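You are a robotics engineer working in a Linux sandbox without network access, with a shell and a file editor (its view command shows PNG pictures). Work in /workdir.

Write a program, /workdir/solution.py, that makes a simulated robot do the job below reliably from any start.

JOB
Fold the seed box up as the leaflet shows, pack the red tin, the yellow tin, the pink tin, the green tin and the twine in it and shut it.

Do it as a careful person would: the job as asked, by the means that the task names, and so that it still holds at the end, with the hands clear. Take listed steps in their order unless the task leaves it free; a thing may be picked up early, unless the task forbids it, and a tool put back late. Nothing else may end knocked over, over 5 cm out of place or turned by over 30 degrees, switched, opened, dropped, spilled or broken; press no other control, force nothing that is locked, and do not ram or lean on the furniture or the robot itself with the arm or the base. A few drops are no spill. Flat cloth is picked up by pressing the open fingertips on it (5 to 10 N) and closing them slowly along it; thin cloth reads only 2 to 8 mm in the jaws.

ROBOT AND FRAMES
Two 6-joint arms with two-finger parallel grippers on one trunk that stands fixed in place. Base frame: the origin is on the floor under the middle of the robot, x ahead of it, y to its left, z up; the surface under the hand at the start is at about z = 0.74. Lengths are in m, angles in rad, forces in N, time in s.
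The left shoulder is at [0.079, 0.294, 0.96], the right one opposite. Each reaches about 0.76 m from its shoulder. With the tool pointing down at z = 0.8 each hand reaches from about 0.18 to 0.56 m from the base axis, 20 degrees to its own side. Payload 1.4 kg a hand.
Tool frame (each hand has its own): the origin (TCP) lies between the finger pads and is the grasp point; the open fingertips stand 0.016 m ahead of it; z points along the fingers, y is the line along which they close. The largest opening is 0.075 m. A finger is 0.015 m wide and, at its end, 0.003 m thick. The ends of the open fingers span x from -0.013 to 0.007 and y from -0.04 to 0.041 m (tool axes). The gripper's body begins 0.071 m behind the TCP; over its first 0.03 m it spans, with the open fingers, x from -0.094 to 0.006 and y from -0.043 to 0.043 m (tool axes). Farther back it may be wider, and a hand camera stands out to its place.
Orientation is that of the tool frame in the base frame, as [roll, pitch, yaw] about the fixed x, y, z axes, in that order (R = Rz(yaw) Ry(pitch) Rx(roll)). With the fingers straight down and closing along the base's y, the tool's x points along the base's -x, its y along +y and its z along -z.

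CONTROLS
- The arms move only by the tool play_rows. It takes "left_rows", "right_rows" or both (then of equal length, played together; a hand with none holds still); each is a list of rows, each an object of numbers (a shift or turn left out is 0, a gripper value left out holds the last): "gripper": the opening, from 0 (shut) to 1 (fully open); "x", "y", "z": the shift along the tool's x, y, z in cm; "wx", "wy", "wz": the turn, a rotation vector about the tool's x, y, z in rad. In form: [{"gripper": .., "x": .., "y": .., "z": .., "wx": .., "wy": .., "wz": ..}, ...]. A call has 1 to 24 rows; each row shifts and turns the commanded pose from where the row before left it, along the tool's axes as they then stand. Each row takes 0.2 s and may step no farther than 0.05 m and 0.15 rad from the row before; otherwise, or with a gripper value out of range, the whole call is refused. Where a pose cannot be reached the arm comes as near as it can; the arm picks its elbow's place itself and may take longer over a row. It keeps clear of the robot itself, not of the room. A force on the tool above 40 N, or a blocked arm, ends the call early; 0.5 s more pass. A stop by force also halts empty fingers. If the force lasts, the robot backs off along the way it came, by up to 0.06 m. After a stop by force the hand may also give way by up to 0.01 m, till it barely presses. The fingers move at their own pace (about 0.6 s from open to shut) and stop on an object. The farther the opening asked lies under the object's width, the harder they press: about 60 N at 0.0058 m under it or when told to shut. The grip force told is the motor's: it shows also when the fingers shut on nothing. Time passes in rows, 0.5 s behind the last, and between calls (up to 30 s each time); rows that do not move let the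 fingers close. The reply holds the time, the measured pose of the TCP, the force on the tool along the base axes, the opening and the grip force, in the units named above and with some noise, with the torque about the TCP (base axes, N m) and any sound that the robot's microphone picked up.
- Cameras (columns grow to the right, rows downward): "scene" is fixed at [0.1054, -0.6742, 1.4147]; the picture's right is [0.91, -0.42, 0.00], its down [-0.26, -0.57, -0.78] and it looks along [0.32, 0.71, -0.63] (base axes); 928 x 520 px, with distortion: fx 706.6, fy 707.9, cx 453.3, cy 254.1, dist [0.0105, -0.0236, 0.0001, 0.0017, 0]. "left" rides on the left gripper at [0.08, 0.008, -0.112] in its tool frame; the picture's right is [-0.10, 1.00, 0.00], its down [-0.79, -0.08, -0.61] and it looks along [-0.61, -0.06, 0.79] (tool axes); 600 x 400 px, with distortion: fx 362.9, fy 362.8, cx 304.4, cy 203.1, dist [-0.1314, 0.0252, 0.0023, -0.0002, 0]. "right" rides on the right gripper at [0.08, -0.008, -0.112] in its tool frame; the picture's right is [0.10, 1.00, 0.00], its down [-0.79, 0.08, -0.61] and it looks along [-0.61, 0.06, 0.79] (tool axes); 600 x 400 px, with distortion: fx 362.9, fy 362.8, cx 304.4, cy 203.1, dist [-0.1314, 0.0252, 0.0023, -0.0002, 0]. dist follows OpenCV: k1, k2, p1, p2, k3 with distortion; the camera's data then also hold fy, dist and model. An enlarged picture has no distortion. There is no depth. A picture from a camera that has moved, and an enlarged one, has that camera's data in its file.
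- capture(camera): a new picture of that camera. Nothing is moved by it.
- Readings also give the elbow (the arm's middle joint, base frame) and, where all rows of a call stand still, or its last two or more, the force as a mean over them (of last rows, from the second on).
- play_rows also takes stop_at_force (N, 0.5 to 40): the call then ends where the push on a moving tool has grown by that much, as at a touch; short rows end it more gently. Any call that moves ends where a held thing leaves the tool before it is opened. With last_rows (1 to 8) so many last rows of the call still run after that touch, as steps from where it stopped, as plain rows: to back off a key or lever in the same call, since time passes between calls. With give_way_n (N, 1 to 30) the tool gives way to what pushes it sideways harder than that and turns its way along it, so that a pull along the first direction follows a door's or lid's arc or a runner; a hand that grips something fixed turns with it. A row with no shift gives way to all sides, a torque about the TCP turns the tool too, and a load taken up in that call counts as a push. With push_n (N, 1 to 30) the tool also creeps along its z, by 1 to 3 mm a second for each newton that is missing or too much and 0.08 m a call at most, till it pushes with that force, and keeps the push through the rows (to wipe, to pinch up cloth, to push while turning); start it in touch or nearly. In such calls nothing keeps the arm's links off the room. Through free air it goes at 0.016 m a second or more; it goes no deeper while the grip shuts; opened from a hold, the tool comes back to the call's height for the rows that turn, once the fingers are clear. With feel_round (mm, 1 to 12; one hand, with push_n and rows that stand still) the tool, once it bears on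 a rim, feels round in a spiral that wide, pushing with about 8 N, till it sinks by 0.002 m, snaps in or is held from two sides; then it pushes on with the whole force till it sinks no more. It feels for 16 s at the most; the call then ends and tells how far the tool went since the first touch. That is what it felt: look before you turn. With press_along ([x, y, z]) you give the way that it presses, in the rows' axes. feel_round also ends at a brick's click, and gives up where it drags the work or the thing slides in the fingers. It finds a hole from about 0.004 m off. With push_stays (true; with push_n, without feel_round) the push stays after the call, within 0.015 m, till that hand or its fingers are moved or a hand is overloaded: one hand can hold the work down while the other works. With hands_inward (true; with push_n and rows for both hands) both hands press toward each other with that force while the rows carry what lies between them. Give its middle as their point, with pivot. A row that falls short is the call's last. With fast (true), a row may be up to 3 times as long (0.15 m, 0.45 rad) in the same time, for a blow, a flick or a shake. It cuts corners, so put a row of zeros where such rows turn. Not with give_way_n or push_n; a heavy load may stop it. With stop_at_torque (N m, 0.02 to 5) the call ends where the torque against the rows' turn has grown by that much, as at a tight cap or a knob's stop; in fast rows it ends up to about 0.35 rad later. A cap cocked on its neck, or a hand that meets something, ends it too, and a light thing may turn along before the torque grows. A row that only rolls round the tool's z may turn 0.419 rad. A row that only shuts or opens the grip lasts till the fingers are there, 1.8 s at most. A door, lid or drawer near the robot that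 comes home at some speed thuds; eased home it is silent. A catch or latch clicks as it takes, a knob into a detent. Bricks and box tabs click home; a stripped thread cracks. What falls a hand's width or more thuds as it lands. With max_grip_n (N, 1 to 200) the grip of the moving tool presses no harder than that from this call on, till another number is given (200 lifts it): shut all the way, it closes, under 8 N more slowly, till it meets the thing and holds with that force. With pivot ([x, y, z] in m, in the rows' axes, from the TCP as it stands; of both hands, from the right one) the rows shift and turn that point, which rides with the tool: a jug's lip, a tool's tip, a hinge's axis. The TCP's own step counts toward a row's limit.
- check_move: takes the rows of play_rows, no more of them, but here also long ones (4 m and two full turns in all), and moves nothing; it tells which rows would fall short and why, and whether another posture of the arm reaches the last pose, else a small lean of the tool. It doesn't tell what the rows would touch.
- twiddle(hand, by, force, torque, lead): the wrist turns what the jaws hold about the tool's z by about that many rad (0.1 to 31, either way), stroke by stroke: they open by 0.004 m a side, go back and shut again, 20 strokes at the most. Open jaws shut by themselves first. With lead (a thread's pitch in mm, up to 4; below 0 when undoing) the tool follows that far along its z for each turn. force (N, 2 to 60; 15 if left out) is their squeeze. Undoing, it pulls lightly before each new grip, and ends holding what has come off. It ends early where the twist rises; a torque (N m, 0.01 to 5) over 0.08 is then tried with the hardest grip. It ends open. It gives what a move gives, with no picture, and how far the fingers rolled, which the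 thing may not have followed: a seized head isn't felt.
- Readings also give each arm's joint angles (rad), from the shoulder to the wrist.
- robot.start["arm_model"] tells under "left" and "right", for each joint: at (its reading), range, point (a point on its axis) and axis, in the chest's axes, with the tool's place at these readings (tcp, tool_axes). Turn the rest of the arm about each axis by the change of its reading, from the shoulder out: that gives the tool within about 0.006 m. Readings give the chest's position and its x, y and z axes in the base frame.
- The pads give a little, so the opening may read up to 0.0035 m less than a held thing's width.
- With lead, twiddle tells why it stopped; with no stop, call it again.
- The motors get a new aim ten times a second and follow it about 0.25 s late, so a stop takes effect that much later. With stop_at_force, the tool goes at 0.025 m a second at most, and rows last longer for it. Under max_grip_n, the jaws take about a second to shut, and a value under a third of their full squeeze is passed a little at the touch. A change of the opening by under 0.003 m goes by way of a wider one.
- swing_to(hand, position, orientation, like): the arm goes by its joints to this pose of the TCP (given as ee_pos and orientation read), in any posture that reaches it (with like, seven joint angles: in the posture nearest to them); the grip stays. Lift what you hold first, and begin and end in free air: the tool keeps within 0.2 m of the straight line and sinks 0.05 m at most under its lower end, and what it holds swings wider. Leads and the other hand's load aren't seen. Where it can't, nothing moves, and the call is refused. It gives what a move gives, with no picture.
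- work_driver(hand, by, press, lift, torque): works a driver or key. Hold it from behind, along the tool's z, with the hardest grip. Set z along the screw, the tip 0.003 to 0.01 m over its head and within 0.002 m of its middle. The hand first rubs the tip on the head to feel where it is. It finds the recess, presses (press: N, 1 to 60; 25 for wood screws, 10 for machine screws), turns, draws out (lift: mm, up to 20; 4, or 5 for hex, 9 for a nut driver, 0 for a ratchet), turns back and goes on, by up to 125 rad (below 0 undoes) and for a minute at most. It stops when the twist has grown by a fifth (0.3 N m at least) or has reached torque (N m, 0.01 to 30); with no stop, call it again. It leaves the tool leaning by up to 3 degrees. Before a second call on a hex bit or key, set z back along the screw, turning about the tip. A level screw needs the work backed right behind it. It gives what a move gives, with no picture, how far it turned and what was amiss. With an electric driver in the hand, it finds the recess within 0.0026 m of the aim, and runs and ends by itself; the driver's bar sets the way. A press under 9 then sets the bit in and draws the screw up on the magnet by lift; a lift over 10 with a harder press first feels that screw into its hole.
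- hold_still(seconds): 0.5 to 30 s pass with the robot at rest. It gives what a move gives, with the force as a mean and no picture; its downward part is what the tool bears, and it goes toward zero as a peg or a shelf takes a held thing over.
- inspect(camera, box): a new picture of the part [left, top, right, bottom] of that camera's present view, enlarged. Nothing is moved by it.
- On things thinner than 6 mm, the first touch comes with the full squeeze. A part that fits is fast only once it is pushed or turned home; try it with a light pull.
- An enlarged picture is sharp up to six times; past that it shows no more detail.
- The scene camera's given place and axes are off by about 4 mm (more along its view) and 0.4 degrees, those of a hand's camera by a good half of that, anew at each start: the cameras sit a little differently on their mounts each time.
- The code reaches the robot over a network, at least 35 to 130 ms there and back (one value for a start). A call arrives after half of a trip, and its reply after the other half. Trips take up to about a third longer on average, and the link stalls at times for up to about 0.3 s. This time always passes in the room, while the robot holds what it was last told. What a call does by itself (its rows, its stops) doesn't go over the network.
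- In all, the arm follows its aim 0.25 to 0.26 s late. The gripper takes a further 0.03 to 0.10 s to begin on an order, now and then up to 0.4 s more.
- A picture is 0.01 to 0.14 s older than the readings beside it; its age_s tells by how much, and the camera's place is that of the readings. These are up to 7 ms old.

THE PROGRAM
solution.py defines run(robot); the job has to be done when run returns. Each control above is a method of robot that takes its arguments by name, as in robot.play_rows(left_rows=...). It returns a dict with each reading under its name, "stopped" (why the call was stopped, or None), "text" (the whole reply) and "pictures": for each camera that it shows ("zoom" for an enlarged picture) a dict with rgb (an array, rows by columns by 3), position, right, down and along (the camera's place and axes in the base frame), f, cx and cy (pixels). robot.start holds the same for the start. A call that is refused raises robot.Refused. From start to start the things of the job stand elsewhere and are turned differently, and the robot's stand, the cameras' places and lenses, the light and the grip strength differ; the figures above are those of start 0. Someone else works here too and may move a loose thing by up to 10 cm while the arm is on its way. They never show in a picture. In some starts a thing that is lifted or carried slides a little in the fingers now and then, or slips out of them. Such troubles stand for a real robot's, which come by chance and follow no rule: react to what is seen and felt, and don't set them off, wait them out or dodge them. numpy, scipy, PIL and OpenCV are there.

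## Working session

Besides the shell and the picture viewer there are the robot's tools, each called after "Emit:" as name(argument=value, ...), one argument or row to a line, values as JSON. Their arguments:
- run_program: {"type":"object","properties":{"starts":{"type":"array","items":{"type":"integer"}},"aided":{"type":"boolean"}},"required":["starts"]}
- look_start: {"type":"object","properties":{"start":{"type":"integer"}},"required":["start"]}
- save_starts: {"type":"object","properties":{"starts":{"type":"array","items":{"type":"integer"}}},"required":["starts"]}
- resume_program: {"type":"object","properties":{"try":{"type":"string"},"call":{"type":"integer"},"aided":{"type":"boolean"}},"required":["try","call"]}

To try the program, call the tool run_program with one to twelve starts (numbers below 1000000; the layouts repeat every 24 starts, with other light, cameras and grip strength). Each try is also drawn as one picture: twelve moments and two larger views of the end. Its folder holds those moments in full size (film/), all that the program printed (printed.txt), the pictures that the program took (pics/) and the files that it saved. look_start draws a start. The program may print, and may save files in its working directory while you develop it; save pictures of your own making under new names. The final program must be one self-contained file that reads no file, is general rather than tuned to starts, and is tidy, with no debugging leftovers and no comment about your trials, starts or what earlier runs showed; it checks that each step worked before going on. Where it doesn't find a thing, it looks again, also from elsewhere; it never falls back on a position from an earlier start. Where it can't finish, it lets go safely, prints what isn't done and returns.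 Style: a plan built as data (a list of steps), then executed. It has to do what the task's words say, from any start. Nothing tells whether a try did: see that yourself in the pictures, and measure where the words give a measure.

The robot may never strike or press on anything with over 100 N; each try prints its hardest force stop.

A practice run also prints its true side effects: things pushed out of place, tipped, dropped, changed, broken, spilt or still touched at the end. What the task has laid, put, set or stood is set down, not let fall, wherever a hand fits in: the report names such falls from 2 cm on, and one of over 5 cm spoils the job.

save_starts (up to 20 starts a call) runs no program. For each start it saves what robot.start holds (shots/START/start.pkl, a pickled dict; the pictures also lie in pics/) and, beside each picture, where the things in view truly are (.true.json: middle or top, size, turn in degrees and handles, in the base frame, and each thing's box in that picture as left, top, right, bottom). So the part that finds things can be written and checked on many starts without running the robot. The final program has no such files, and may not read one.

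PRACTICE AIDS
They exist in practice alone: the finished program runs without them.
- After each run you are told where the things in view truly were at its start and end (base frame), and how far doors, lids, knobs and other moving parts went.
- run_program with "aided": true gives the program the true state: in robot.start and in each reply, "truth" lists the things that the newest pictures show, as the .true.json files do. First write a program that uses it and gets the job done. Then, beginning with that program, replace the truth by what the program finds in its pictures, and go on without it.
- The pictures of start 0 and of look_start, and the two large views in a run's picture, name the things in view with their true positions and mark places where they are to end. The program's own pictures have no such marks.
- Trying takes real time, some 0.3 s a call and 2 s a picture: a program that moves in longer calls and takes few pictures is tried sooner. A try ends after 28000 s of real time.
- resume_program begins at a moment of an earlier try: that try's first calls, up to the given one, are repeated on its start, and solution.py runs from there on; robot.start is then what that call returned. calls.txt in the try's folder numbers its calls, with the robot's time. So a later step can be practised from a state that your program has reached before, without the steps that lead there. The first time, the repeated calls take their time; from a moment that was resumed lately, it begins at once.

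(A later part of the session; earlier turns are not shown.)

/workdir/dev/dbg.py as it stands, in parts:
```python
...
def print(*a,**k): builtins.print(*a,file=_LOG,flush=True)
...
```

View /workdir/runs/072_start23/film.png

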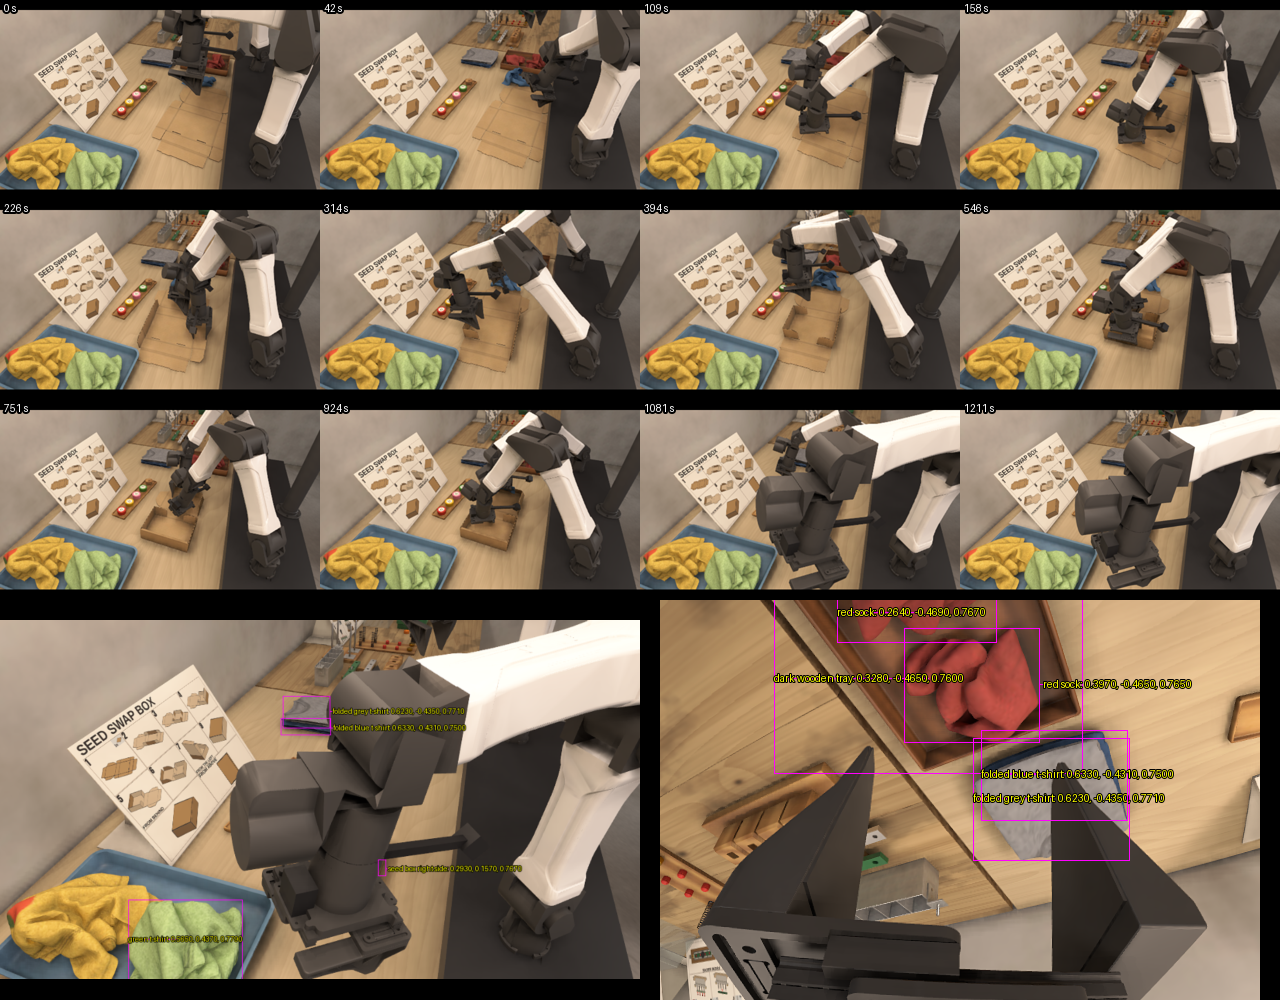

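```bash
cd /workdir; cat > /tmp/crop.py <<'E'
import sys,glob
from PIL import Image,ImageDraw
d=sys.argv[1]; box=tuple(map(int,sys.argv[2].split(','))); pat=sys.argv[3] if len(sys.argv)>3 else 'film/*.png'
fs=sorted(glob.glob(d+'/'+pat))
if len(sys.argv)>4:
    a,b,*c=map(int,sys.argv[4].split(':')); fs=fs[a:b:(c[0] if c else 1)]
w,h=box[2]-box[0],box[3]-box[1]; n=4; s=340/w
W,H=int(w*s),int(h*s)
im=Image.new('RGB',(n*W,((len(fs)+n-1)//n)*H))
for i,f in enumerate(fs):
    t=Image.open(f).convert('RGB').crop(box).resize((W,H),Image.LANCZOS); ImageDraw.Draw(t).text((2,2),f.split('/')[-1],fill='yellow'); im.paste(t,(i%n*W,i//n*H))
im.save('/tmp/crop.png'); print(len(fs), Image.open(fs[0]).size)
E
python3 /tmp/crop.py runs/072_start23 460,120,740,330; ls runs/072_start23/pics | head -50 | tr '\n' ' '; cat runs/072_start23/printed.txt | head -30; cat dev/world.py
```

```text
12 (640, 400)
000_left.json 000_left.png 000_right.json 000_right.png 000_scene.json 000_scene.png 003_left.json 003_left.png 007_right.json 007_right.png 010_right.json 010_right.png 012_right.json 012_right.png 014_right.json 014_right.png 017_right.json 017_right.png 019_right.json 019_right.png 021_right.json 021_right.png 024_right.json 024_right.png 026_right.json 026_right.png 028_right.json 028_right.png 031_right.json 031_right.png 033_right.json 033_right.png 037_left.json 037_left.png 039_left.json 039_left.png 042_left.json 042_left.png 044_left.json 044_left.png 046_left.json 046_left.png 049_left.json 049_left.png 051_left.json 051_left.png 053_left.json 053_left.png 056_left.json 056_left.png The box is folded, packed and shut.
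def gap_between_arms(first, second):
    """The room between two arms, less the distance that the robot itself keeps round its links."""
    links = first[1][:, None] > 0.035, second[1] > 0.035
    return np.min(cdist(first[0], second[0]) - first[1][:, None] - second[1] - np.where(links[0] | links[1], 0.05, 0.005))


def make_edges(outline):
    along = np.roll(outline, -1, 0) - outline
    normals = np.c_[along[:, 1], -along[:, 0]] / np.linalg.norm(along, axis=1)[:, None]
    return normals, np.sum(normals * outline, 1)


EDGES = {name: make_edges(panel[3]) for name, panel in PANELS.items()}
RIM_POINTS = {name: np.array([(u, v, 0) for a, b in zip(outline, np.roll(outline, -1, 0)) for u, v in np.linspace(a, b, 6)])
              for name, (*_, outline) in PANELS.items()}


def beyond_outline(name, points):
    normals, offsets = EDGES[name]
    return np.max(points[..., :2] @ normals.T - offsets, -1)


CELL = 0.005
GRID = np.stack(np.meshgrid(np.arange(0.1, 0.9, CELL), np.arange(-0.6, 0.7, CELL), [TABLE], indexing='ij'), -1)[:, :, 0]


class World:
    """What is known of the box and of what else stands on the table."""

    def __init__(self):
        self.box = box_frame(0.33, 0.1, 0)
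        self.fold = dict.fromkeys(PANELS, 0.0)
        self.goods, self.packed = {}, {}
        self.clutter, self.depth, self.edge = np.ones((2, 2, 2)), np.zeros((2, 2)), 0.0

    def frames(self, **changes):
        return panel_frames(self.box, {k: np.radians(changes.get(k, a)) for k, a in self.fold.items()})

    def shut(self):
        return self.fold['back'] + self.fold['lid'] > 175

    def feet(self):
        return {**self.goods, **{name: apply(self.box, place) for name, place in self.packed.items()}}

    def gap_to_box(self, shape, frames):
        centres, radii = shape
        gap = 1.0
        for name, F in frames.items():
            local = apply(inverse(F), centres)
            gap = min(gap, np.min(np.hypot(np.maximum(beyond_outline(name, local), 0), local[:, 2]) - radii))
        return gap - CARD / 2

    def gap_to_room(self, shape, picking=False):
        """The room from the robot, the table and the clutter; fingertips that bear on the table need room from its edge."""
        centres, radii = shape
        heights = centres[:, 2] - radii - TABLE
        brink = np.min(centres[heights < 0.006, 0], initial=1) - self.edge - 0.008
        return min(gap_to_robot(shape), heights[FINGER_BALLS:].min(), brink, np.min((self.to_clutter(centres) - radii)[FINGER_BALLS * picking:]))

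    def furnish(self, heights):
        """Works out, for each cell of the air over the table, how far it is from things of these heights."""
        levels = CELL * np.arange(80)
        filled = levels[levels < heights.max()]
        beside = np.dstack([ndi.distance_transform_edt(heights <= level, CELL).astype(np.float32) for level in filled])
        self.clutter = np.dstack([np.hypot(beside, (filled - level).astype(np.float32)).min(2) for level in levels])
        self.depth = ndi.distance_transform_edt(heights > 0) * CELL

    def snagged(self):
        """Whether something lies against the flat flap's edge, or on it."""
        return self.to_clutter(apply(self.box, [(u, -0.3145, 0.002) for u in np.linspace(-0.074, 0.074, 9)])).min() < 0.005

    def room_on_table(self, points):
        """The least distance of these points from the clutter; below zero, how deep they lie in it."""
        cells = (points - GRID[0, 0])[:, :2].T / CELL
        return np.min(self.to_clutter(points) - ndi.map_coordinates(self.depth, cells, order=1, mode='nearest'))

    def free_places(self, chance, count):
        """Places drawn by chance to which the box, as it is folded now, can be slid on the table without touching anything."""
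        rim = np.vstack([apply(inverse(self.box) @ F, RIM_POINTS[name]) for name, F in self.frames().items()])
        now, found = np.r_[self.box[:2, 3], yaw_of(self.box)], []

        def room(place):
            return self.to_clutter(apply(box_frame(*place), rim)).min()
        least = min(room(now), 0.005) - 0.001
        for place in chance.uniform([max(0.29, self.edge + 0.11), -0.02, -0.3], [0.46, 0.33, 0.45], (5000, 3)):
            if len(found) < count and room(place) > 0.008 and min(map(room, np.linspace(now, place, 12))) > least:
                found.append(box_frame(*place))
        return found

    def to_clutter(self, points):
        return ndi.map_coordinates(self.clutter, np.moveaxis((points - GRID[0, 0]) / CELL, -1, 0), order=1, mode='nearest')


def resting_joints(hand):
    return np.array([0.7 if hand == 'left' else -0.5, 0.05, 0.05, 1.3, 0.0, 0.0])


class Router:
    """Finds ways through free air for the arms."""

    def __init__(self, hands, world):
        self.hands, self.world = hands, world

    def gap(self, arm, q, frames, other):
        shape = balls(arm, q, arm.width)
        return min(self.world.gap_to_box(shape, frames), self.world.gap_to_room(shape), gap_between_arms(shape, other),
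                   np.min(shape[0][:, 2] - shape[1]) - TABLE)

    def way(self, hand, start, end, other_joints):
        """Joint places that lead an arm from start to end, clear of everything; None if none is found."""
        arm, partner = self.hands[hand], self.hands[other_hand(hand)]
        frames, other = self.world.frames(), balls(partner, other_joints, partner.width)
        ends = [(forward(hand, q), self.gap(arm, q, frames, other)) for q in (start, end)]
        if gap_between_arms(balls(arm, end, arm.width), other) < 0:
            return None

        def free(a, b):
            for s in sorted(np.linspace(0, 1, 3 + int(np.abs((b - a) * [3, 3, 3, 2, 2, 1]).max() / 0.08)), key=lambda s: abs(s - 0.5)):
                q = a + s * (b - a)
                place = forward(hand, q)[:3, 3]
                need = min([0.03] + [gap - 0.002 + 0.15 * np.linalg.norm(place - T[:3, 3]) for T, gap in ends])
                if self.gap(arm, q, frames, other) < need:
                    return False
            return True

        def raised(q, height):
            T = forward(hand, q)
            inward = (SHOULDER[hand] - T[:3, 3]) * [1, 1, 0]
            for share in (0, 0.1, 0.2):
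                joints, room = solve_joints(hand, pose(T[:3, :3], T[:3, 3] + height * UP + share * inward))
                if room > 0:
                    return joints
            return q
        if free(start, end):
            return [end]
        lifts = [(raised(start, h), raised(end, h)) for h in (0.04, 0.09, 0.16)]
        for a, b in lifts:
            for places in ([b], [a], [a, b]):
                if all(map(free, [start] + places, places + [end])):
                    return places + [end]
        outs = [a for a, _ in lifts if free(start, a)][-1:]
        ins = [b for _, b in lifts if free(b, end)][-1:]
        chance = np.random.default_rng(0)
        for n in range(80):
            via = (start + end) / 2 + chance.random() * (resting_joints(hand) - (start + end) / 2) + chance.normal(0, 0.3, 6)
            via = np.clip(via, Q_LOW + 0.2, Q_HIGH - 0.2)
            if solve_joints(hand, forward(hand, via))[1] > 0.1 and self.gap(arm, via, frames, other) > 0.03:
                a, b = (outs if n % 2 else []), (ins if n % 4 < 2 else [])
                if free(([start] + a)[-1], via) and free(via, (b + [end])[0]):
                    return a + [via] + b + [end]
        return None

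    def go(self, **targets):
        """Brings hands to poses (None: to rest), one after the other; a hand without a target steps aside if need be."""
        goals = {h: resting_joints(h) if T is None else self.hands[h].joints(T)[0] for h, T in targets.items()}
        moves = list(goals.items())
        rests = [(h, resting_joints(h)) for h in HANDS]
        orders = [moves, moves[::-1]] + [[r] + m for r in rests for m in (moves, moves[::-1])] + [rests + moves, rests[::-1] + moves]
        for order in orders:
            places, legs = {h: self.hands[h].aim for h in HANDS}, []
            for hand, q in order:
                if np.abs(q - places[hand]).max() > 0.01:
                    legs.append((hand, self.way(hand, places[hand], q, places[other_hand(hand)])))
                    places[hand] = q
                    if legs[-1][1] is None:
                        break
            else:
                for hand, way in legs:
                    self.hands.travel(hand, way)
                return
        raise Trouble('no free way for the arms')
```

View /tmp/crop.png

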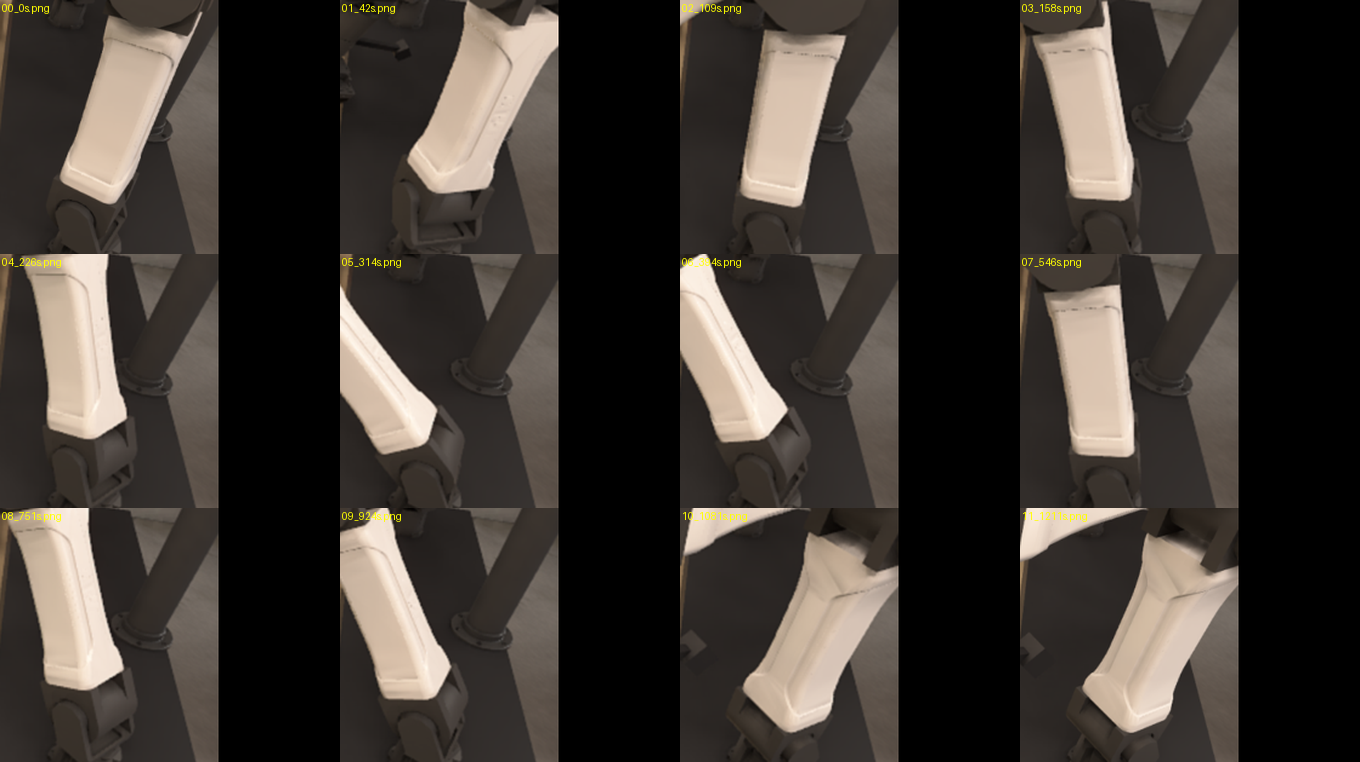

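```bash
cd /workdir; python3 /tmp/crop.py runs/072_start23 290,90,490,270; sed -n 1,420p dev/job.py
```

```text
12 (640, 400)
def cos_sin(degrees):
    return np.cos(np.radians(degrees)), np.sin(np.radians(degrees))


def direction(degrees):
    return np.array(cos_sin(degrees))


def key_in(F, R, place, point=(0, 0, 16), push=(0, 0, 0), grip=None, **how):
    """The key that puts a point of the tool (mm) at a place (mm) of the frame F; R and push are in that frame too."""
    point = np.array(point) / 1000
    T = F @ pose(R, np.array(place) / 1000 - R @ point)
    return Key(T, None if grip is None else grip / 1000, F[:3, :3] @ push, point, **how)


def on_wall(F, s, flip, pitch, u, v, height=0, sagged=None, **how):
    """The key for fingers that straddle a raised side or ear (frame F) at these flat coordinates, or are a height above that.

    Where the panel has sagged to another frame, the fingers are shifted to meet it."""
    R = np.c_[[0, -s * flip, 0], [0, 0, flip], [-s, 0, 0]] @ ry(np.radians(pitch))
    aside = 0 if sagged is None else 1000 * apply(inverse(F) @ sagged, [s * 0.14, v / 1000, 0])[2]
    return key_in(F, R, (s * (u + height), v, aside), **how)


# What swings up with a crease: each panel, its length (mm) and its share in the bending.
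STRIPS = {'front': (('front', 51.2, 1.0), ('top', 6.4, 0.45), ('inner', 49.8, 0.42)), 
          'back': (('back', 51.2, 1.0), ('lid', 143.2, 0.75), ('flap', 43.5, 0.2)),
          **{f'{end} {part}': ((f'{end} {part}', length, 1.0),) for end in ('far', 'near') for part, length in (('side', 51.5), ('wing', 42))}}
LID_HINGE = np.array([-153.2, 51.2])
# The finger's way behind the lid: angles of back wall and lid, distance from the hinge, opening and lean.
LID_WAY = ((54, 28, 95, 30, 42), (51, 26, 60, 50, 48), (49, 24, 34, 52, 50), (62, 24, 28, 56, 50), (76, 24, 27, 56, 50), (88, 24, 29, 56, 50),
           (90, 30, 40, 62, 50), (90, 38, 51, 68, 47), (90, 47, 57, 75, 44), (90, 55, 58, 75, 42), (90, 60, 58, 75, 41), (90, 60, 58, 75, 41))


class Crease:
    """Keys for a hand that closes across a flat crease: x runs outward over the panel, z up (mm, degrees, N)."""

    def __init__(self, world, name, along, hand, flip, pitch):
        _, point, axis, _ = PANELS[name]
        self.local = pose(np.c_[np.cross(UP, axis), -axis, UP], point + np.abs(axis) * along / 1000)
        self.name, self.along, self.hand, self.flip, self.pitch = name, along, hand, flip, pitch
        self.overlap, self.skew = 12, 0.0
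        self.prise = 34 if name == 'front' else 22
        self.panels, lengths, shares = zip(*STRIPS[name])
        self.lengths, self.shares, self.length = np.array(lengths), np.array(shares), sum(lengths)
        self.follow(world)

    def follow(self, world):
        self.frame = world.box @ self.local
        self.rest = np.array([world.fold[panel] for panel in self.panels])
        return self

    def finger(self, side, x, z, opening, lean, push, **how):
        R = ry(-np.radians(lean + self.skew)) @ attitude(-90 * self.flip, self.pitch)
        point = (0.5 + np.clip(self.pitch, -5.5, 5.5), side * self.flip * opening / 2, 16)
        return key_in(self.frame, R, (x, 0, z), point, (push[0], 0, push[1]), **how)

    def outer(self, x, z, opening=75, lean=0, push=(0, 0), **how):
        return self.finger(1, x, z, opening, lean, push, **how)

    def middle(self, x, z, opening=75, lean=0, push=(0, 0), **how):
        return self.finger(0, x, z, opening, lean, push, **how)

    def inner(self, x, z, opening=75, lean=0, push=(0, 0), **how):
        return self.finger(-1, x, z, opening, lean, push, **how)

    def bent(self, angle):
        change = (angle - self.rest[0]) * self.shares
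        return self.rest + np.r_[change[0], np.minimum(change[1:], 10)]

    def touch(self, angles, overlap=0.0):
        """Where a fingertip is that reaches this far past the edge; and the last panel's direction."""
        directions = np.array([cos_sin(a) for a in np.cumsum(angles)])
        c, s = directions[-1]
        return self.lengths @ directions + [1.5 * s, -1.5 * c] - overlap * (directions[-1] if c < 0 else np.array([0, 1])), c, s

    def height(self):
        return self.touch(self.rest)[0][1]

    def arc(self, angle, force, bite=4.5, **how):
        """The outer pad presses square on the panel with this force; where it has little hold, it leans with the panel."""
        angles = self.bent(angle)
        (place, c, s), slope = self.touch(angles, self.overlap), angles.sum()
        lean = np.interp(slope, (self.rest.sum(), 35, 70), (-4, 10 if self.overlap < 6 else 0, 0)) if self.rest.sum() < 30 else 0
        along = np.interp(slope, (20, 60), (bite, 0)) * (force > 0) + 0.2 * force
        opening = np.interp(slope, (40, 70), (75, 35)) if len(angles) > 1 else 75
        return self.outer(*place, opening, lean, force * np.array([-s, c]) - along * np.array([c, s]), grip=opening, **how)

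    def approach(self):
        (x, z), _, _ = self.touch(self.rest)
        return [self.outer(x + 12, z + 45), self.outer(x + 9, max(z - 14, -1.5), lean=-6), self.inner(self.length - 62, 1.5, lean=self.prise)]

    def held(self, angle, slope, force=0, pull=0, **how):
        """The jaws hold the last panel at this slope, with the others at their angle, pushed outward and pulled taut."""
        depth = 18 if self.name == 'front' else 24
        place = self.lengths[:-1].sum() * direction(angle) + (self.lengths[-1] - depth) * direction(slope)
        return self.middle(*place, 3, slope - 90, force * direction(angle - 90) + pull * direction(angle), **how)

    def palm(self, force, sway=0, **how):
        """The hand, pitched along the rolled wall between its fingers, bears on that wall's top with its heel."""
        R = attitude(-90 * self.flip, -27)
        key = key_in(self.frame, R, (-3.2, 0, 17), push=(sway, 0, -force), **how)
        key.point = np.array([-0.094, 0, -0.071])
        return key

    def roll(self, slope, force, **how):
        """The inner fingertip bears down on the inner wall; past level, the outer pad backs the front wall."""
        top = np.interp(slope, (150, 200, 230, 270), (6, 12, 30, 90))
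        place = self.touch((90, top, slope - 90 - top), 11)[0] + [np.interp(slope, (170, 200, 215, 245), (0, 9, 8, 0)), 0]
        lean = np.interp(slope, (200, 260), (-20, 0))
        opening = min(65, (1.5 - place[0]) / cos_sin(lean)[0] + np.interp(slope, (165, 235, 250), (25, 12, 0)))
        return self.inner(*place, opening, lean, (np.interp(slope, (150, 180, 230, 270), (-2, 0, 0, -4)), -force), grip=opening, **how)

    def behind_lid(self, back, lid, reach, opening=0, lean=35, push=(0, 0), off=2, **how):
        """At the back wall's crease: the inner fingertip is behind the lid, so far from its hinge."""
        place = 51.2 * direction(back) + reach * direction(back + lid) + (1.5 + off) * direction(back + lid - 90)
        return self.inner(*place, opening, -lean, push, grip=opening, **how)

    def over_lid(self):
        return [self.behind_lid(*self.rest[:2], reach, 0, 30, off=off) for reach, off in ((200, 0), (175, 22), (130, 18))]

    def on_rim(self, height, force=0, **how):
        """At the front wall's crease: the shut fingers bear on that wall's top from outside."""
        return self.middle(-2.5 + 0.5 * height, 54 + height, 0, -42, (-0.3 * force, -force), grip=0, **how)

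    def astride(self, slope, flap, gap=0, height=0, **how):
        """The inner fingertip is on the lid at this slope, and the outer one on the flap at this angle to it, or a gap away."""
        edge = LID_HINGE + [0, height] + 143.2 * direction(slope)
        on_lid = edge - 30 * direction(slope) + 1.5 * direction(slope + 90)
        x, z = edge + 31 * direction(slope - flap) + (1.5 + gap) * direction(slope - flap + 90) - on_lid
        return self.inner(*on_lid, np.hypot(x, z), np.degrees(np.arctan2(z, x)), grip=np.hypot(x, z), **how)

    def flush(self, slope, force=0, opening=36, lean=3, **how):
        """The inner fingertip presses on the lid till the outer one meets the front wall's top."""
        return self.inner(*LID_HINGE + [0, 1.5] + 113 * direction(slope), opening, lean, (0, -force), grip=opening, **how)

    def fingertip(self, arm):
        return 1000 * apply(inverse(self.frame) @ arm.T, arm.point)[::2]

    def needed(self, arm):
        return (self.frame[:3, :3].T @ arm.needed())[::2]

    def felt(self, arm):
        """The panel's angle by the place of the outer fingertip, and the force with which that presses square on it."""
        tip = self.fingertip(arm)
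        angle = min(np.arange(0.0, 180), key=lambda a: np.linalg.norm((self.touch(self.bent(a), self.overlap)[0] - tip) * [1, 0.5]))
        _, c, s = self.touch(self.bent(angle))
        return angle, self.needed(arm) @ [-s, c]


class Hold:
    """Shut fingers that pin a flat panel to the table."""

    def __init__(self, hand, spot, R):
        self.hand, self.spot, self.R, self.against = hand, spot, R, np.zeros(3)
        self.corner = min(((x, y, 16) for x in (-5, 6) for y in (-2, 2)), key=lambda c: R[2] @ c)

    def key(self, box, height, force=0, **how):
        back = -self.R[:, 2] * height * 0.5 * [1, 1, 0]
        return key_in(box, self.R, np.array([*self.spot, 1.5 + height]) + back, self.corner, force * (0.25 * self.against - UP), grip=0, **how)


# The outline of the blank with its far side up, and where fingertips go beyond it at the walls and at the lid.
BLANK = [(u, v, CELL) for name, points in RIM_POINTS.items() if 'far' not in name or 'wing' in name for u, v, _ in points]
RIMS = {'walls': np.array(BLANK + [(0, 0.21, CELL), (0.115, 0.135, CELL), (0.115, -0.135, CELL)]),
        'wing': np.array([p for p in BLANK if p[1] < 0.08] + [(0, 0.13, CELL), (0.16, -0.215, CELL)]),
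        'flap': np.array([p for p in BLANK if p[1] < 0.08 and abs(p[0]) < 0.1] + [(0, 0.13, CELL)] + [(u, -0.338, CELL) for u in (-0.04, 0, 0.04)])}
LEANS = [rz(np.radians(bearing)) @ ry(np.radians(lean)) @ attitude(spin) for lean in (35, 20, 48) for bearing in range(0, 360, 30) for spin in range(0, 360, 90)]


CARRY = 60
CORNERS = [np.array([u, v, CARD / 2]) for u in (-0.055, 0.055) for v in (-0.032, 0.02)]
TIN_RIM = np.array([[0.018 * c, 0.018 * s, 0.004] for c, s in map(cos_sin, range(0, 360, 45))])
MIDDLE = np.array([0, -0.006, CARD / 2])
PITCHES = (20, 28, 36, 12, 44, 52)
# The pulls (m) that the tray may be given without ending out of place, each with the slack between thing and rim.
PULLS = ((0.038, 0.008), (0.012, 0))


def grasp(foot, bearing, pitch, height=0, **how):
    """The key for fingers round a thing that stands at this foot, or so many mm above it."""
    return key_in(np.eye(4), attitude(bearing, pitch), 1000 * foot + [0, 0, 14 + height], (0, 0, 8), **how)


Arrangement = namedtuple('Arrangement', 'merit stance hold')


class Cramped(Trouble):
    """There is no stance for a piece of work."""


class Job:
    def __init__(self, robot):
        self.robot, self.hands, self.world = robot, Hands(robot), World()
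        self.router = Router(self.hands, self.world)
        self.eyes = Eyes(robot, self.hands, self.world, self.router)
        self.hold, self.work, self.touched, self.setbacks = None, None, (), 0
        self.pulls = list(PULLS)

    def look(self, hand, expected=None, back=True):
        self.eyes.look(hand, expected, back)

    def move(self, hand, *keys, **options):
        self.hands.move({hand: list(keys)}, **options)
        if DEV: rep(self, hand)

    def whim(self):
        """A cost by chance, so that a step that has gone wrong is tried in another way."""
        return 0.003 * self.setbacks * self.eyes.chance.random()

    def sweep(self, hand, keys):
        """How much room (m) a hand has along its keys, from its joints' ends and from the room; and what it sweeps."""
        arm, shapes, room = self.hands[hand], [], 1.0
        for key in keys:
            q, reach = arm.joints(key.T)
            if reach < 0.03:
                return -1.0, None
            shapes.append(balls(arm, q, OPEN if key.grip is None else key.grip))
            room = min(room, reach / 10, self.world.gap_to_room(shapes[-1]) + 0.005, gap_to_robot(balls(arm, q, OPEN, as_read=True)))
        return room, tuple(np.concatenate(part) for part in zip(*shapes))

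    def holds(self, hand, spots, states):
        """The ways in which a hand can pin the box, with the room that each leaves, its cost and its shape."""
        arm, box, found = self.hands[hand], self.world.box, []
        frames = [self.world.frames(**state) for state in states]
        for (*spot, cost), (rank, R) in product(spots, enumerate(LEANS)):
            hold = Hold(hand, spot, R)
            q, reach = arm.joints(hold.key(box, 0).T)
            if reach > 0.05 and arm.joints(hold.key(box, 70).T)[1] > 0.03:
                shape = balls(arm, q, 0.0)
                room = min(reach / 10, self.world.gap_to_room(shape) + 0.005)
                if room > 0.008:
                    high = shape[0][:, 2] - shape[1] > TABLE + 0.022
                    room = min([room] + [self.world.gap_to_box((shape[0][high], shape[1][high]), f) + 0.005 for f in frames])
                    found.append((room, cost + self.whim() + 0.002 * rank / len(LEANS) + 0.025 * (1 - arm.share(q, -20 * UP, TIP, 0.0)), hold, shape))
        return [f for f in found if f[0] > 0.008]

    def arrange(self, options, spots=(), states=()):
        """Of the options (cost, hand, keys, stance) the stance with most room for its cost, and the other hand's hold to go with it."""
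        ranked = []
        for cost, hand, keys, stance in options:
            (room, swept), cost = self.sweep(hand, keys), cost + self.whim()
            if room > 0.003:
                ranked.append((min(room, 0.02) - cost, room, cost, hand, swept, stance))
        best, holds = Arrangement(-1.0, None, None), {}
        for merit, room, cost, hand, swept, stance in sorted(ranked, key=lambda r: -r[0]):
            if merit <= best.merit:
                break
            if not spots:
                return Arrangement(merit, stance, None)
            if hand not in holds:
                holds[hand] = self.holds(other_hand(hand), spots, states)
            for hold_room, hold_cost, hold, shape in sorted(holds[hand], key=lambda h: h[1]):
                least = min(room, hold_room, 0.02)
                if least - cost - hold_cost > best.merit:
                    arm, first = self.hands[hold.hand], tuple(part[:len(shape[1])] for part in swept)
                    least = min(least, gap_between_arms(shape, swept))
                    if least > 0.002:
                        least = min(least, gap_between_arms(balls(arm, arm.joints(hold.key(self.world.box, 70).T)[0], 0.0), first))
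                    if least > 0.002 and least - cost - hold_cost > best.merit:
                        best = Arrangement(least - cost - hold_cost, stance, hold)
        return best

    def rehearse(self, box, options, *pinning):
        """How well the hands could get at a piece of work if the box were slid to another place, less the cost of the way there."""
        now, self.world.box = self.world.box, box
        try:
            way = inverse(now) @ box
            return min(self.arrange(options(), *pinning).merit, 0.012) - 0.02 * np.linalg.norm(way[:2, 3]) - 0.008 * abs(yaw_of(way))
        finally:
            self.world.box = now

    def make_room(self, options, spots=(), states=()):
        """The stance and the hold for a piece of work; where there is no good one, the box is first slid to a better place.

        After repeated setbacks the present place counts for less."""
        best = self.arrange(options(), spots, states)
        merit = best.merit - 0.008 * max(self.setbacks - (3 if self.work else 1), 0)
        if merit < -0.004 and (best.stance is None or self.world.fold['far side'] > 45):
            places = sorted(self.world.free_places(self.eyes.chance, 70), key=lambda box: -self.rehearse(box, options))
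            rated = [(self.rehearse(box, options, spots, states), box) for box in places[:4] + places[4:20:3]]
            for better, goal in sorted(rated, key=lambda r: -r[0]):
                if DEV: print('room', round(1000 * best.merit, 1), '->', round(1000 * better, 1), (1000 * goal[:2, 3]).round(), np.degrees(yaw_of(goal)).round(), len(places))
                if better < merit + 0.003:
                    break
                with suppress(Cramped):
                    self.work = None
                    (self.drag if self.world.fold['far side'] > 45 else self.shove)(goal)
                    best = self.arrange(options(), spots, states)
                    break
        if best.stance is None:
            raise Cramped('the hands cannot get at the box where it lies')
        if DEV: print('arrange', round(best[0], 4), best[1] if isinstance(best[1], tuple) else [vars(best[1])[k] for k in ('hand', 'along', 'flip', 'pitch')], best[2] and best[2].spot)
        return best.stance, best.hold

    def open_to(self, hand, opening):
        arm = self.hands[hand]
        if abs(arm.width - opening / 1000) > 0.004:
            self.hands.move({hand: [Key(arm.goal, opening / 1000, rest=3)]}, max_grip_n=200)

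    def descend(self, hand, key, *before):
        """Comes down to a key, slowly at the end and with the joints' friction worked off just above it."""
        def above(height, speed):
            return Key(pose(key.T[:3, :3], key.T[:3, 3] + height * UP), key.grip, point=key.point, speed=speed)
        self.hands.move({hand: [*before, above(0.02, 0.12), above(0.006, 0.04)]})
        self.hands.settle([hand])
        self.move(hand, above(0, 0.015))

    def pin(self, hold, force):
        box, hand = self.world.box, hold.hand
        self.hands.move({hand: [hold.key(box, 20, speed=0.1), hold.key(box, 6, speed=0.04)]}, max_grip_n=200)
        self.hands.settle([hand], within=0.002, tries=2)
        self.move(hand, hold.key(box, 0, speed=0.015), hold.key(box, 0, 3, rest=1), hold.key(box, 0, force / 2), hold.key(box, 0, force, rest=1))
        self.hold = hold, box

    def unpin(self):
        if self.hold:
            hold, box = self.hold
            self.hands.move({hold.hand: [hold.key(box, 0, 8), hold.key(box, 0, rest=1), hold.key(box, 70, speed=0.08)]})
            self.hold = None

    def lift_edge(self, crease, strength):
        """Pinches the panel's edge, with the inner finger on the card before the crease, and rolls the hand inward.

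        From try to try the hand leans more on the outer finger, or on the inner one if that has slid."""
        hand, arm, length, press = crease.hand, self.hands[crease.hand], crease.length, strength * np.array([-6, -16])
        self.engage(crease)
        crease.skew -= 0.6
        self.move(hand, crease.middle(length - 37.5, 0, 75, -2, press, rest=2))
        miss = np.degrees(np.arcsin(crease.flip * arm.T[2, 1])) + 2 - crease.skew
        crease.skew += np.clip(0.4 * miss, -1, 1)
        if DEV: print('level', round(miss, 1), round(crease.skew, 1))
        self.move(hand, crease.middle(length - 36, 0, 72, -2, press, grip=0, rest=2), max_grip_n=7 * strength)
        for leans, squeeze, share in [((-2, 0), 10, 1), ((2, 4), 13, 1), ((12, 22), 13, 0.85)] + [((28, crease.prise), 14, 1)] * (crease.prise > 22):
            opening = arm.width * 1000 + 1
            keys = [crease.inner(length - opening, 1.5, opening, lean, share * press, speed=0.1) for lean in leans]
            self.move(hand, *keys, max_grip_n=squeeze * strength, loose=True)
        crease.skew += 1.6 * (opening < 56)
        self.wait((7 if crease.prise > 22 else 2) * strength ** 5)
        if DEV: rep(self, hand)
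        x, opening = length - opening, arm.width * 1000
        self.move(hand, crease.inner(x, 1.5, opening, 8, press * [0, 0.4], grip=opening, speed=0.1), loose=True)
        self.move(hand, crease.inner(x, 1.5, 75, 4, (0, -2), grip=75, rest=2), crease.outer(length + 12, 45, speed=0.1), max_grip_n=200)
        panel = crease.panels[-1]
        self.look(hand, {panel: 8})
        self.world.fold[panel] = max(self.world.fold[panel], 5)
        crease.follow(self.world)

    def engage(self, crease, depth=10):
        """Brings the outer pad against the panel's edge, with the fingertip on the table where that edge is low."""
        (x, z), _, _ = crease.touch(crease.rest)
        height, press = (-1.5, -4.5) if z < depth + 2 else (z - depth, 0)
        crease.overlap = z - height
        self.descend(crease.hand, crease.outer(x + 9, height, lean=-6, grip=75), crease.outer(x + 12, z + 30))
        self.move(crease.hand, crease.outer(x + 9, height, lean=-6, push=(0, 2.2 * press), rest=int(press < 0)),
                  crease.outer(x, height, lean=-6, push=(-2, press), speed=0.03), crease.outer(x, height, lean=-6, push=(press - 2, press), rest=int(press < 0)))

    def bend(self, crease, peak, strength):
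        """Pushes a panel over toward the peak angle, step by step, with as much force as it turns out to need."""
        hand, angle, force, pace = crease.hand, crease.rest[0], 1.5 * strength, 19 if len(crease.rest) == 1 else 14
        bite = min(np.clip(-0.85 * self.hands[other_hand(hand)].needed()[2] - 6.5, 4.5, 8.5), 3 + 6 * strength)
        self.engage(crease)
        if angle < 20:
            self.move(hand, *[crease.arc(angle + a, f * strength, bite, speed=0.045) for a, f in ((0.5, 0.5), (4, 1.5), (12, 3.5), (24, 5))])
            angle, force = angle + 22, 5 * strength
        farthest = angle
        for _ in range(18):
            if angle > peak - 3:
                break
            self.move(hand, crease.arc(min(angle + pace, peak + 6), force, 0.8 * bite, speed=0.06))
            angle, needed = crease.felt(self.hands[hand])
            stalled, farthest = angle < farthest + 3, max(farthest, angle)
            if stalled and force > 10 * strength:
                break
            force = np.clip(max(needed, stalled * (force + strength)), 0, 10.5 * strength)
        self.wait(8 if angle > 100 else 2)
        back = max(angle - 65, 0.35 * angle)
        x, z = crease.touch(crease.bent(back))[0]
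        self.move(hand, *[crease.arc(a, 0, speed=0.08) for a in np.linspace(angle, back, 5)[1:]], crease.outer(x + 10, z + 35, grip=75, speed=0.1))

    def check_grip(self, crease):
        if not 0.0008 < self.hands[crease.hand].width < 0.008:
            self.open_to(crease.hand, 60)
            self.world.fold.update(dict.fromkeys(crease.panels, 3.0))
            raise Trouble(f'the {crease.panels[-1]} is not in the jaws')

    def creases(self, name, alongs, pitches=(0, 15, -15, 30, -30), flips=(1, -1)):
        """The ways to work at a crease, with a cost that favours the first place and the first pitch."""
        return [(abs(along - alongs[0]) * 4e-5 + abs(pitch - pitches[0]) * 3e-4, Crease(self.world, name, along, hand, flip, pitch))
                for along, hand, flip, pitch in product(alongs, HANDS, flips, pitches)]

    def ways(self, creases, keys):
        """The options for work at these creases, with the box where it is now taken to lie."""
        return [(cost, c.hand, keys(c), c) for cost, crease in creases for c in [copy.copy(crease).follow(self.world)]]

    def get_at(self, creases, keys, spots, states, force=20):
        """Chooses among the ways to work at a crease, brings that hand to its first key, and pins the box with the other."""
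        crease, hold = self.make_room(partial(self.ways, creases, keys), spots, states)
        self.touched, hold.against = [name for name in crease.panels if name != 'top'], crease.local[:3, 0]
        self.open_to(hold.hand, 0)
        self.open_to(crease.hand, 75)
        self.router.go(**{hold.hand: hold.key(self.world.box, 70).T, crease.hand: keys(crease)[0].T})
        self.look(crease.hand)
        self.pin(hold, force)
        return crease

    def raise_panel(self, name, alongs, spots, peak, enough):
        if self.world.fold[name] > enough:
            return
        crease = self.get_at(self.creases(name, alongs), lambda c: c.approach() + [c.arc(a, 0) for a in (45, 90, peak + 5)],
                             spots, [{name: 90}])
        for attempt in range(6):
            crease.follow(self.world)
            if crease.rest[0] > enough:
                break
            if attempt > 2 and not 7 <= crease.rest[0] < 50:
                raise Trouble(f'the {name} does not come up')
            if crease.rest[0] < 7:
                self.lift_edge(crease, 1 + 0.05 * attempt)
            self.bend(crease, peak + 15 * (crease.rest[0] > 55), 1.0)
```

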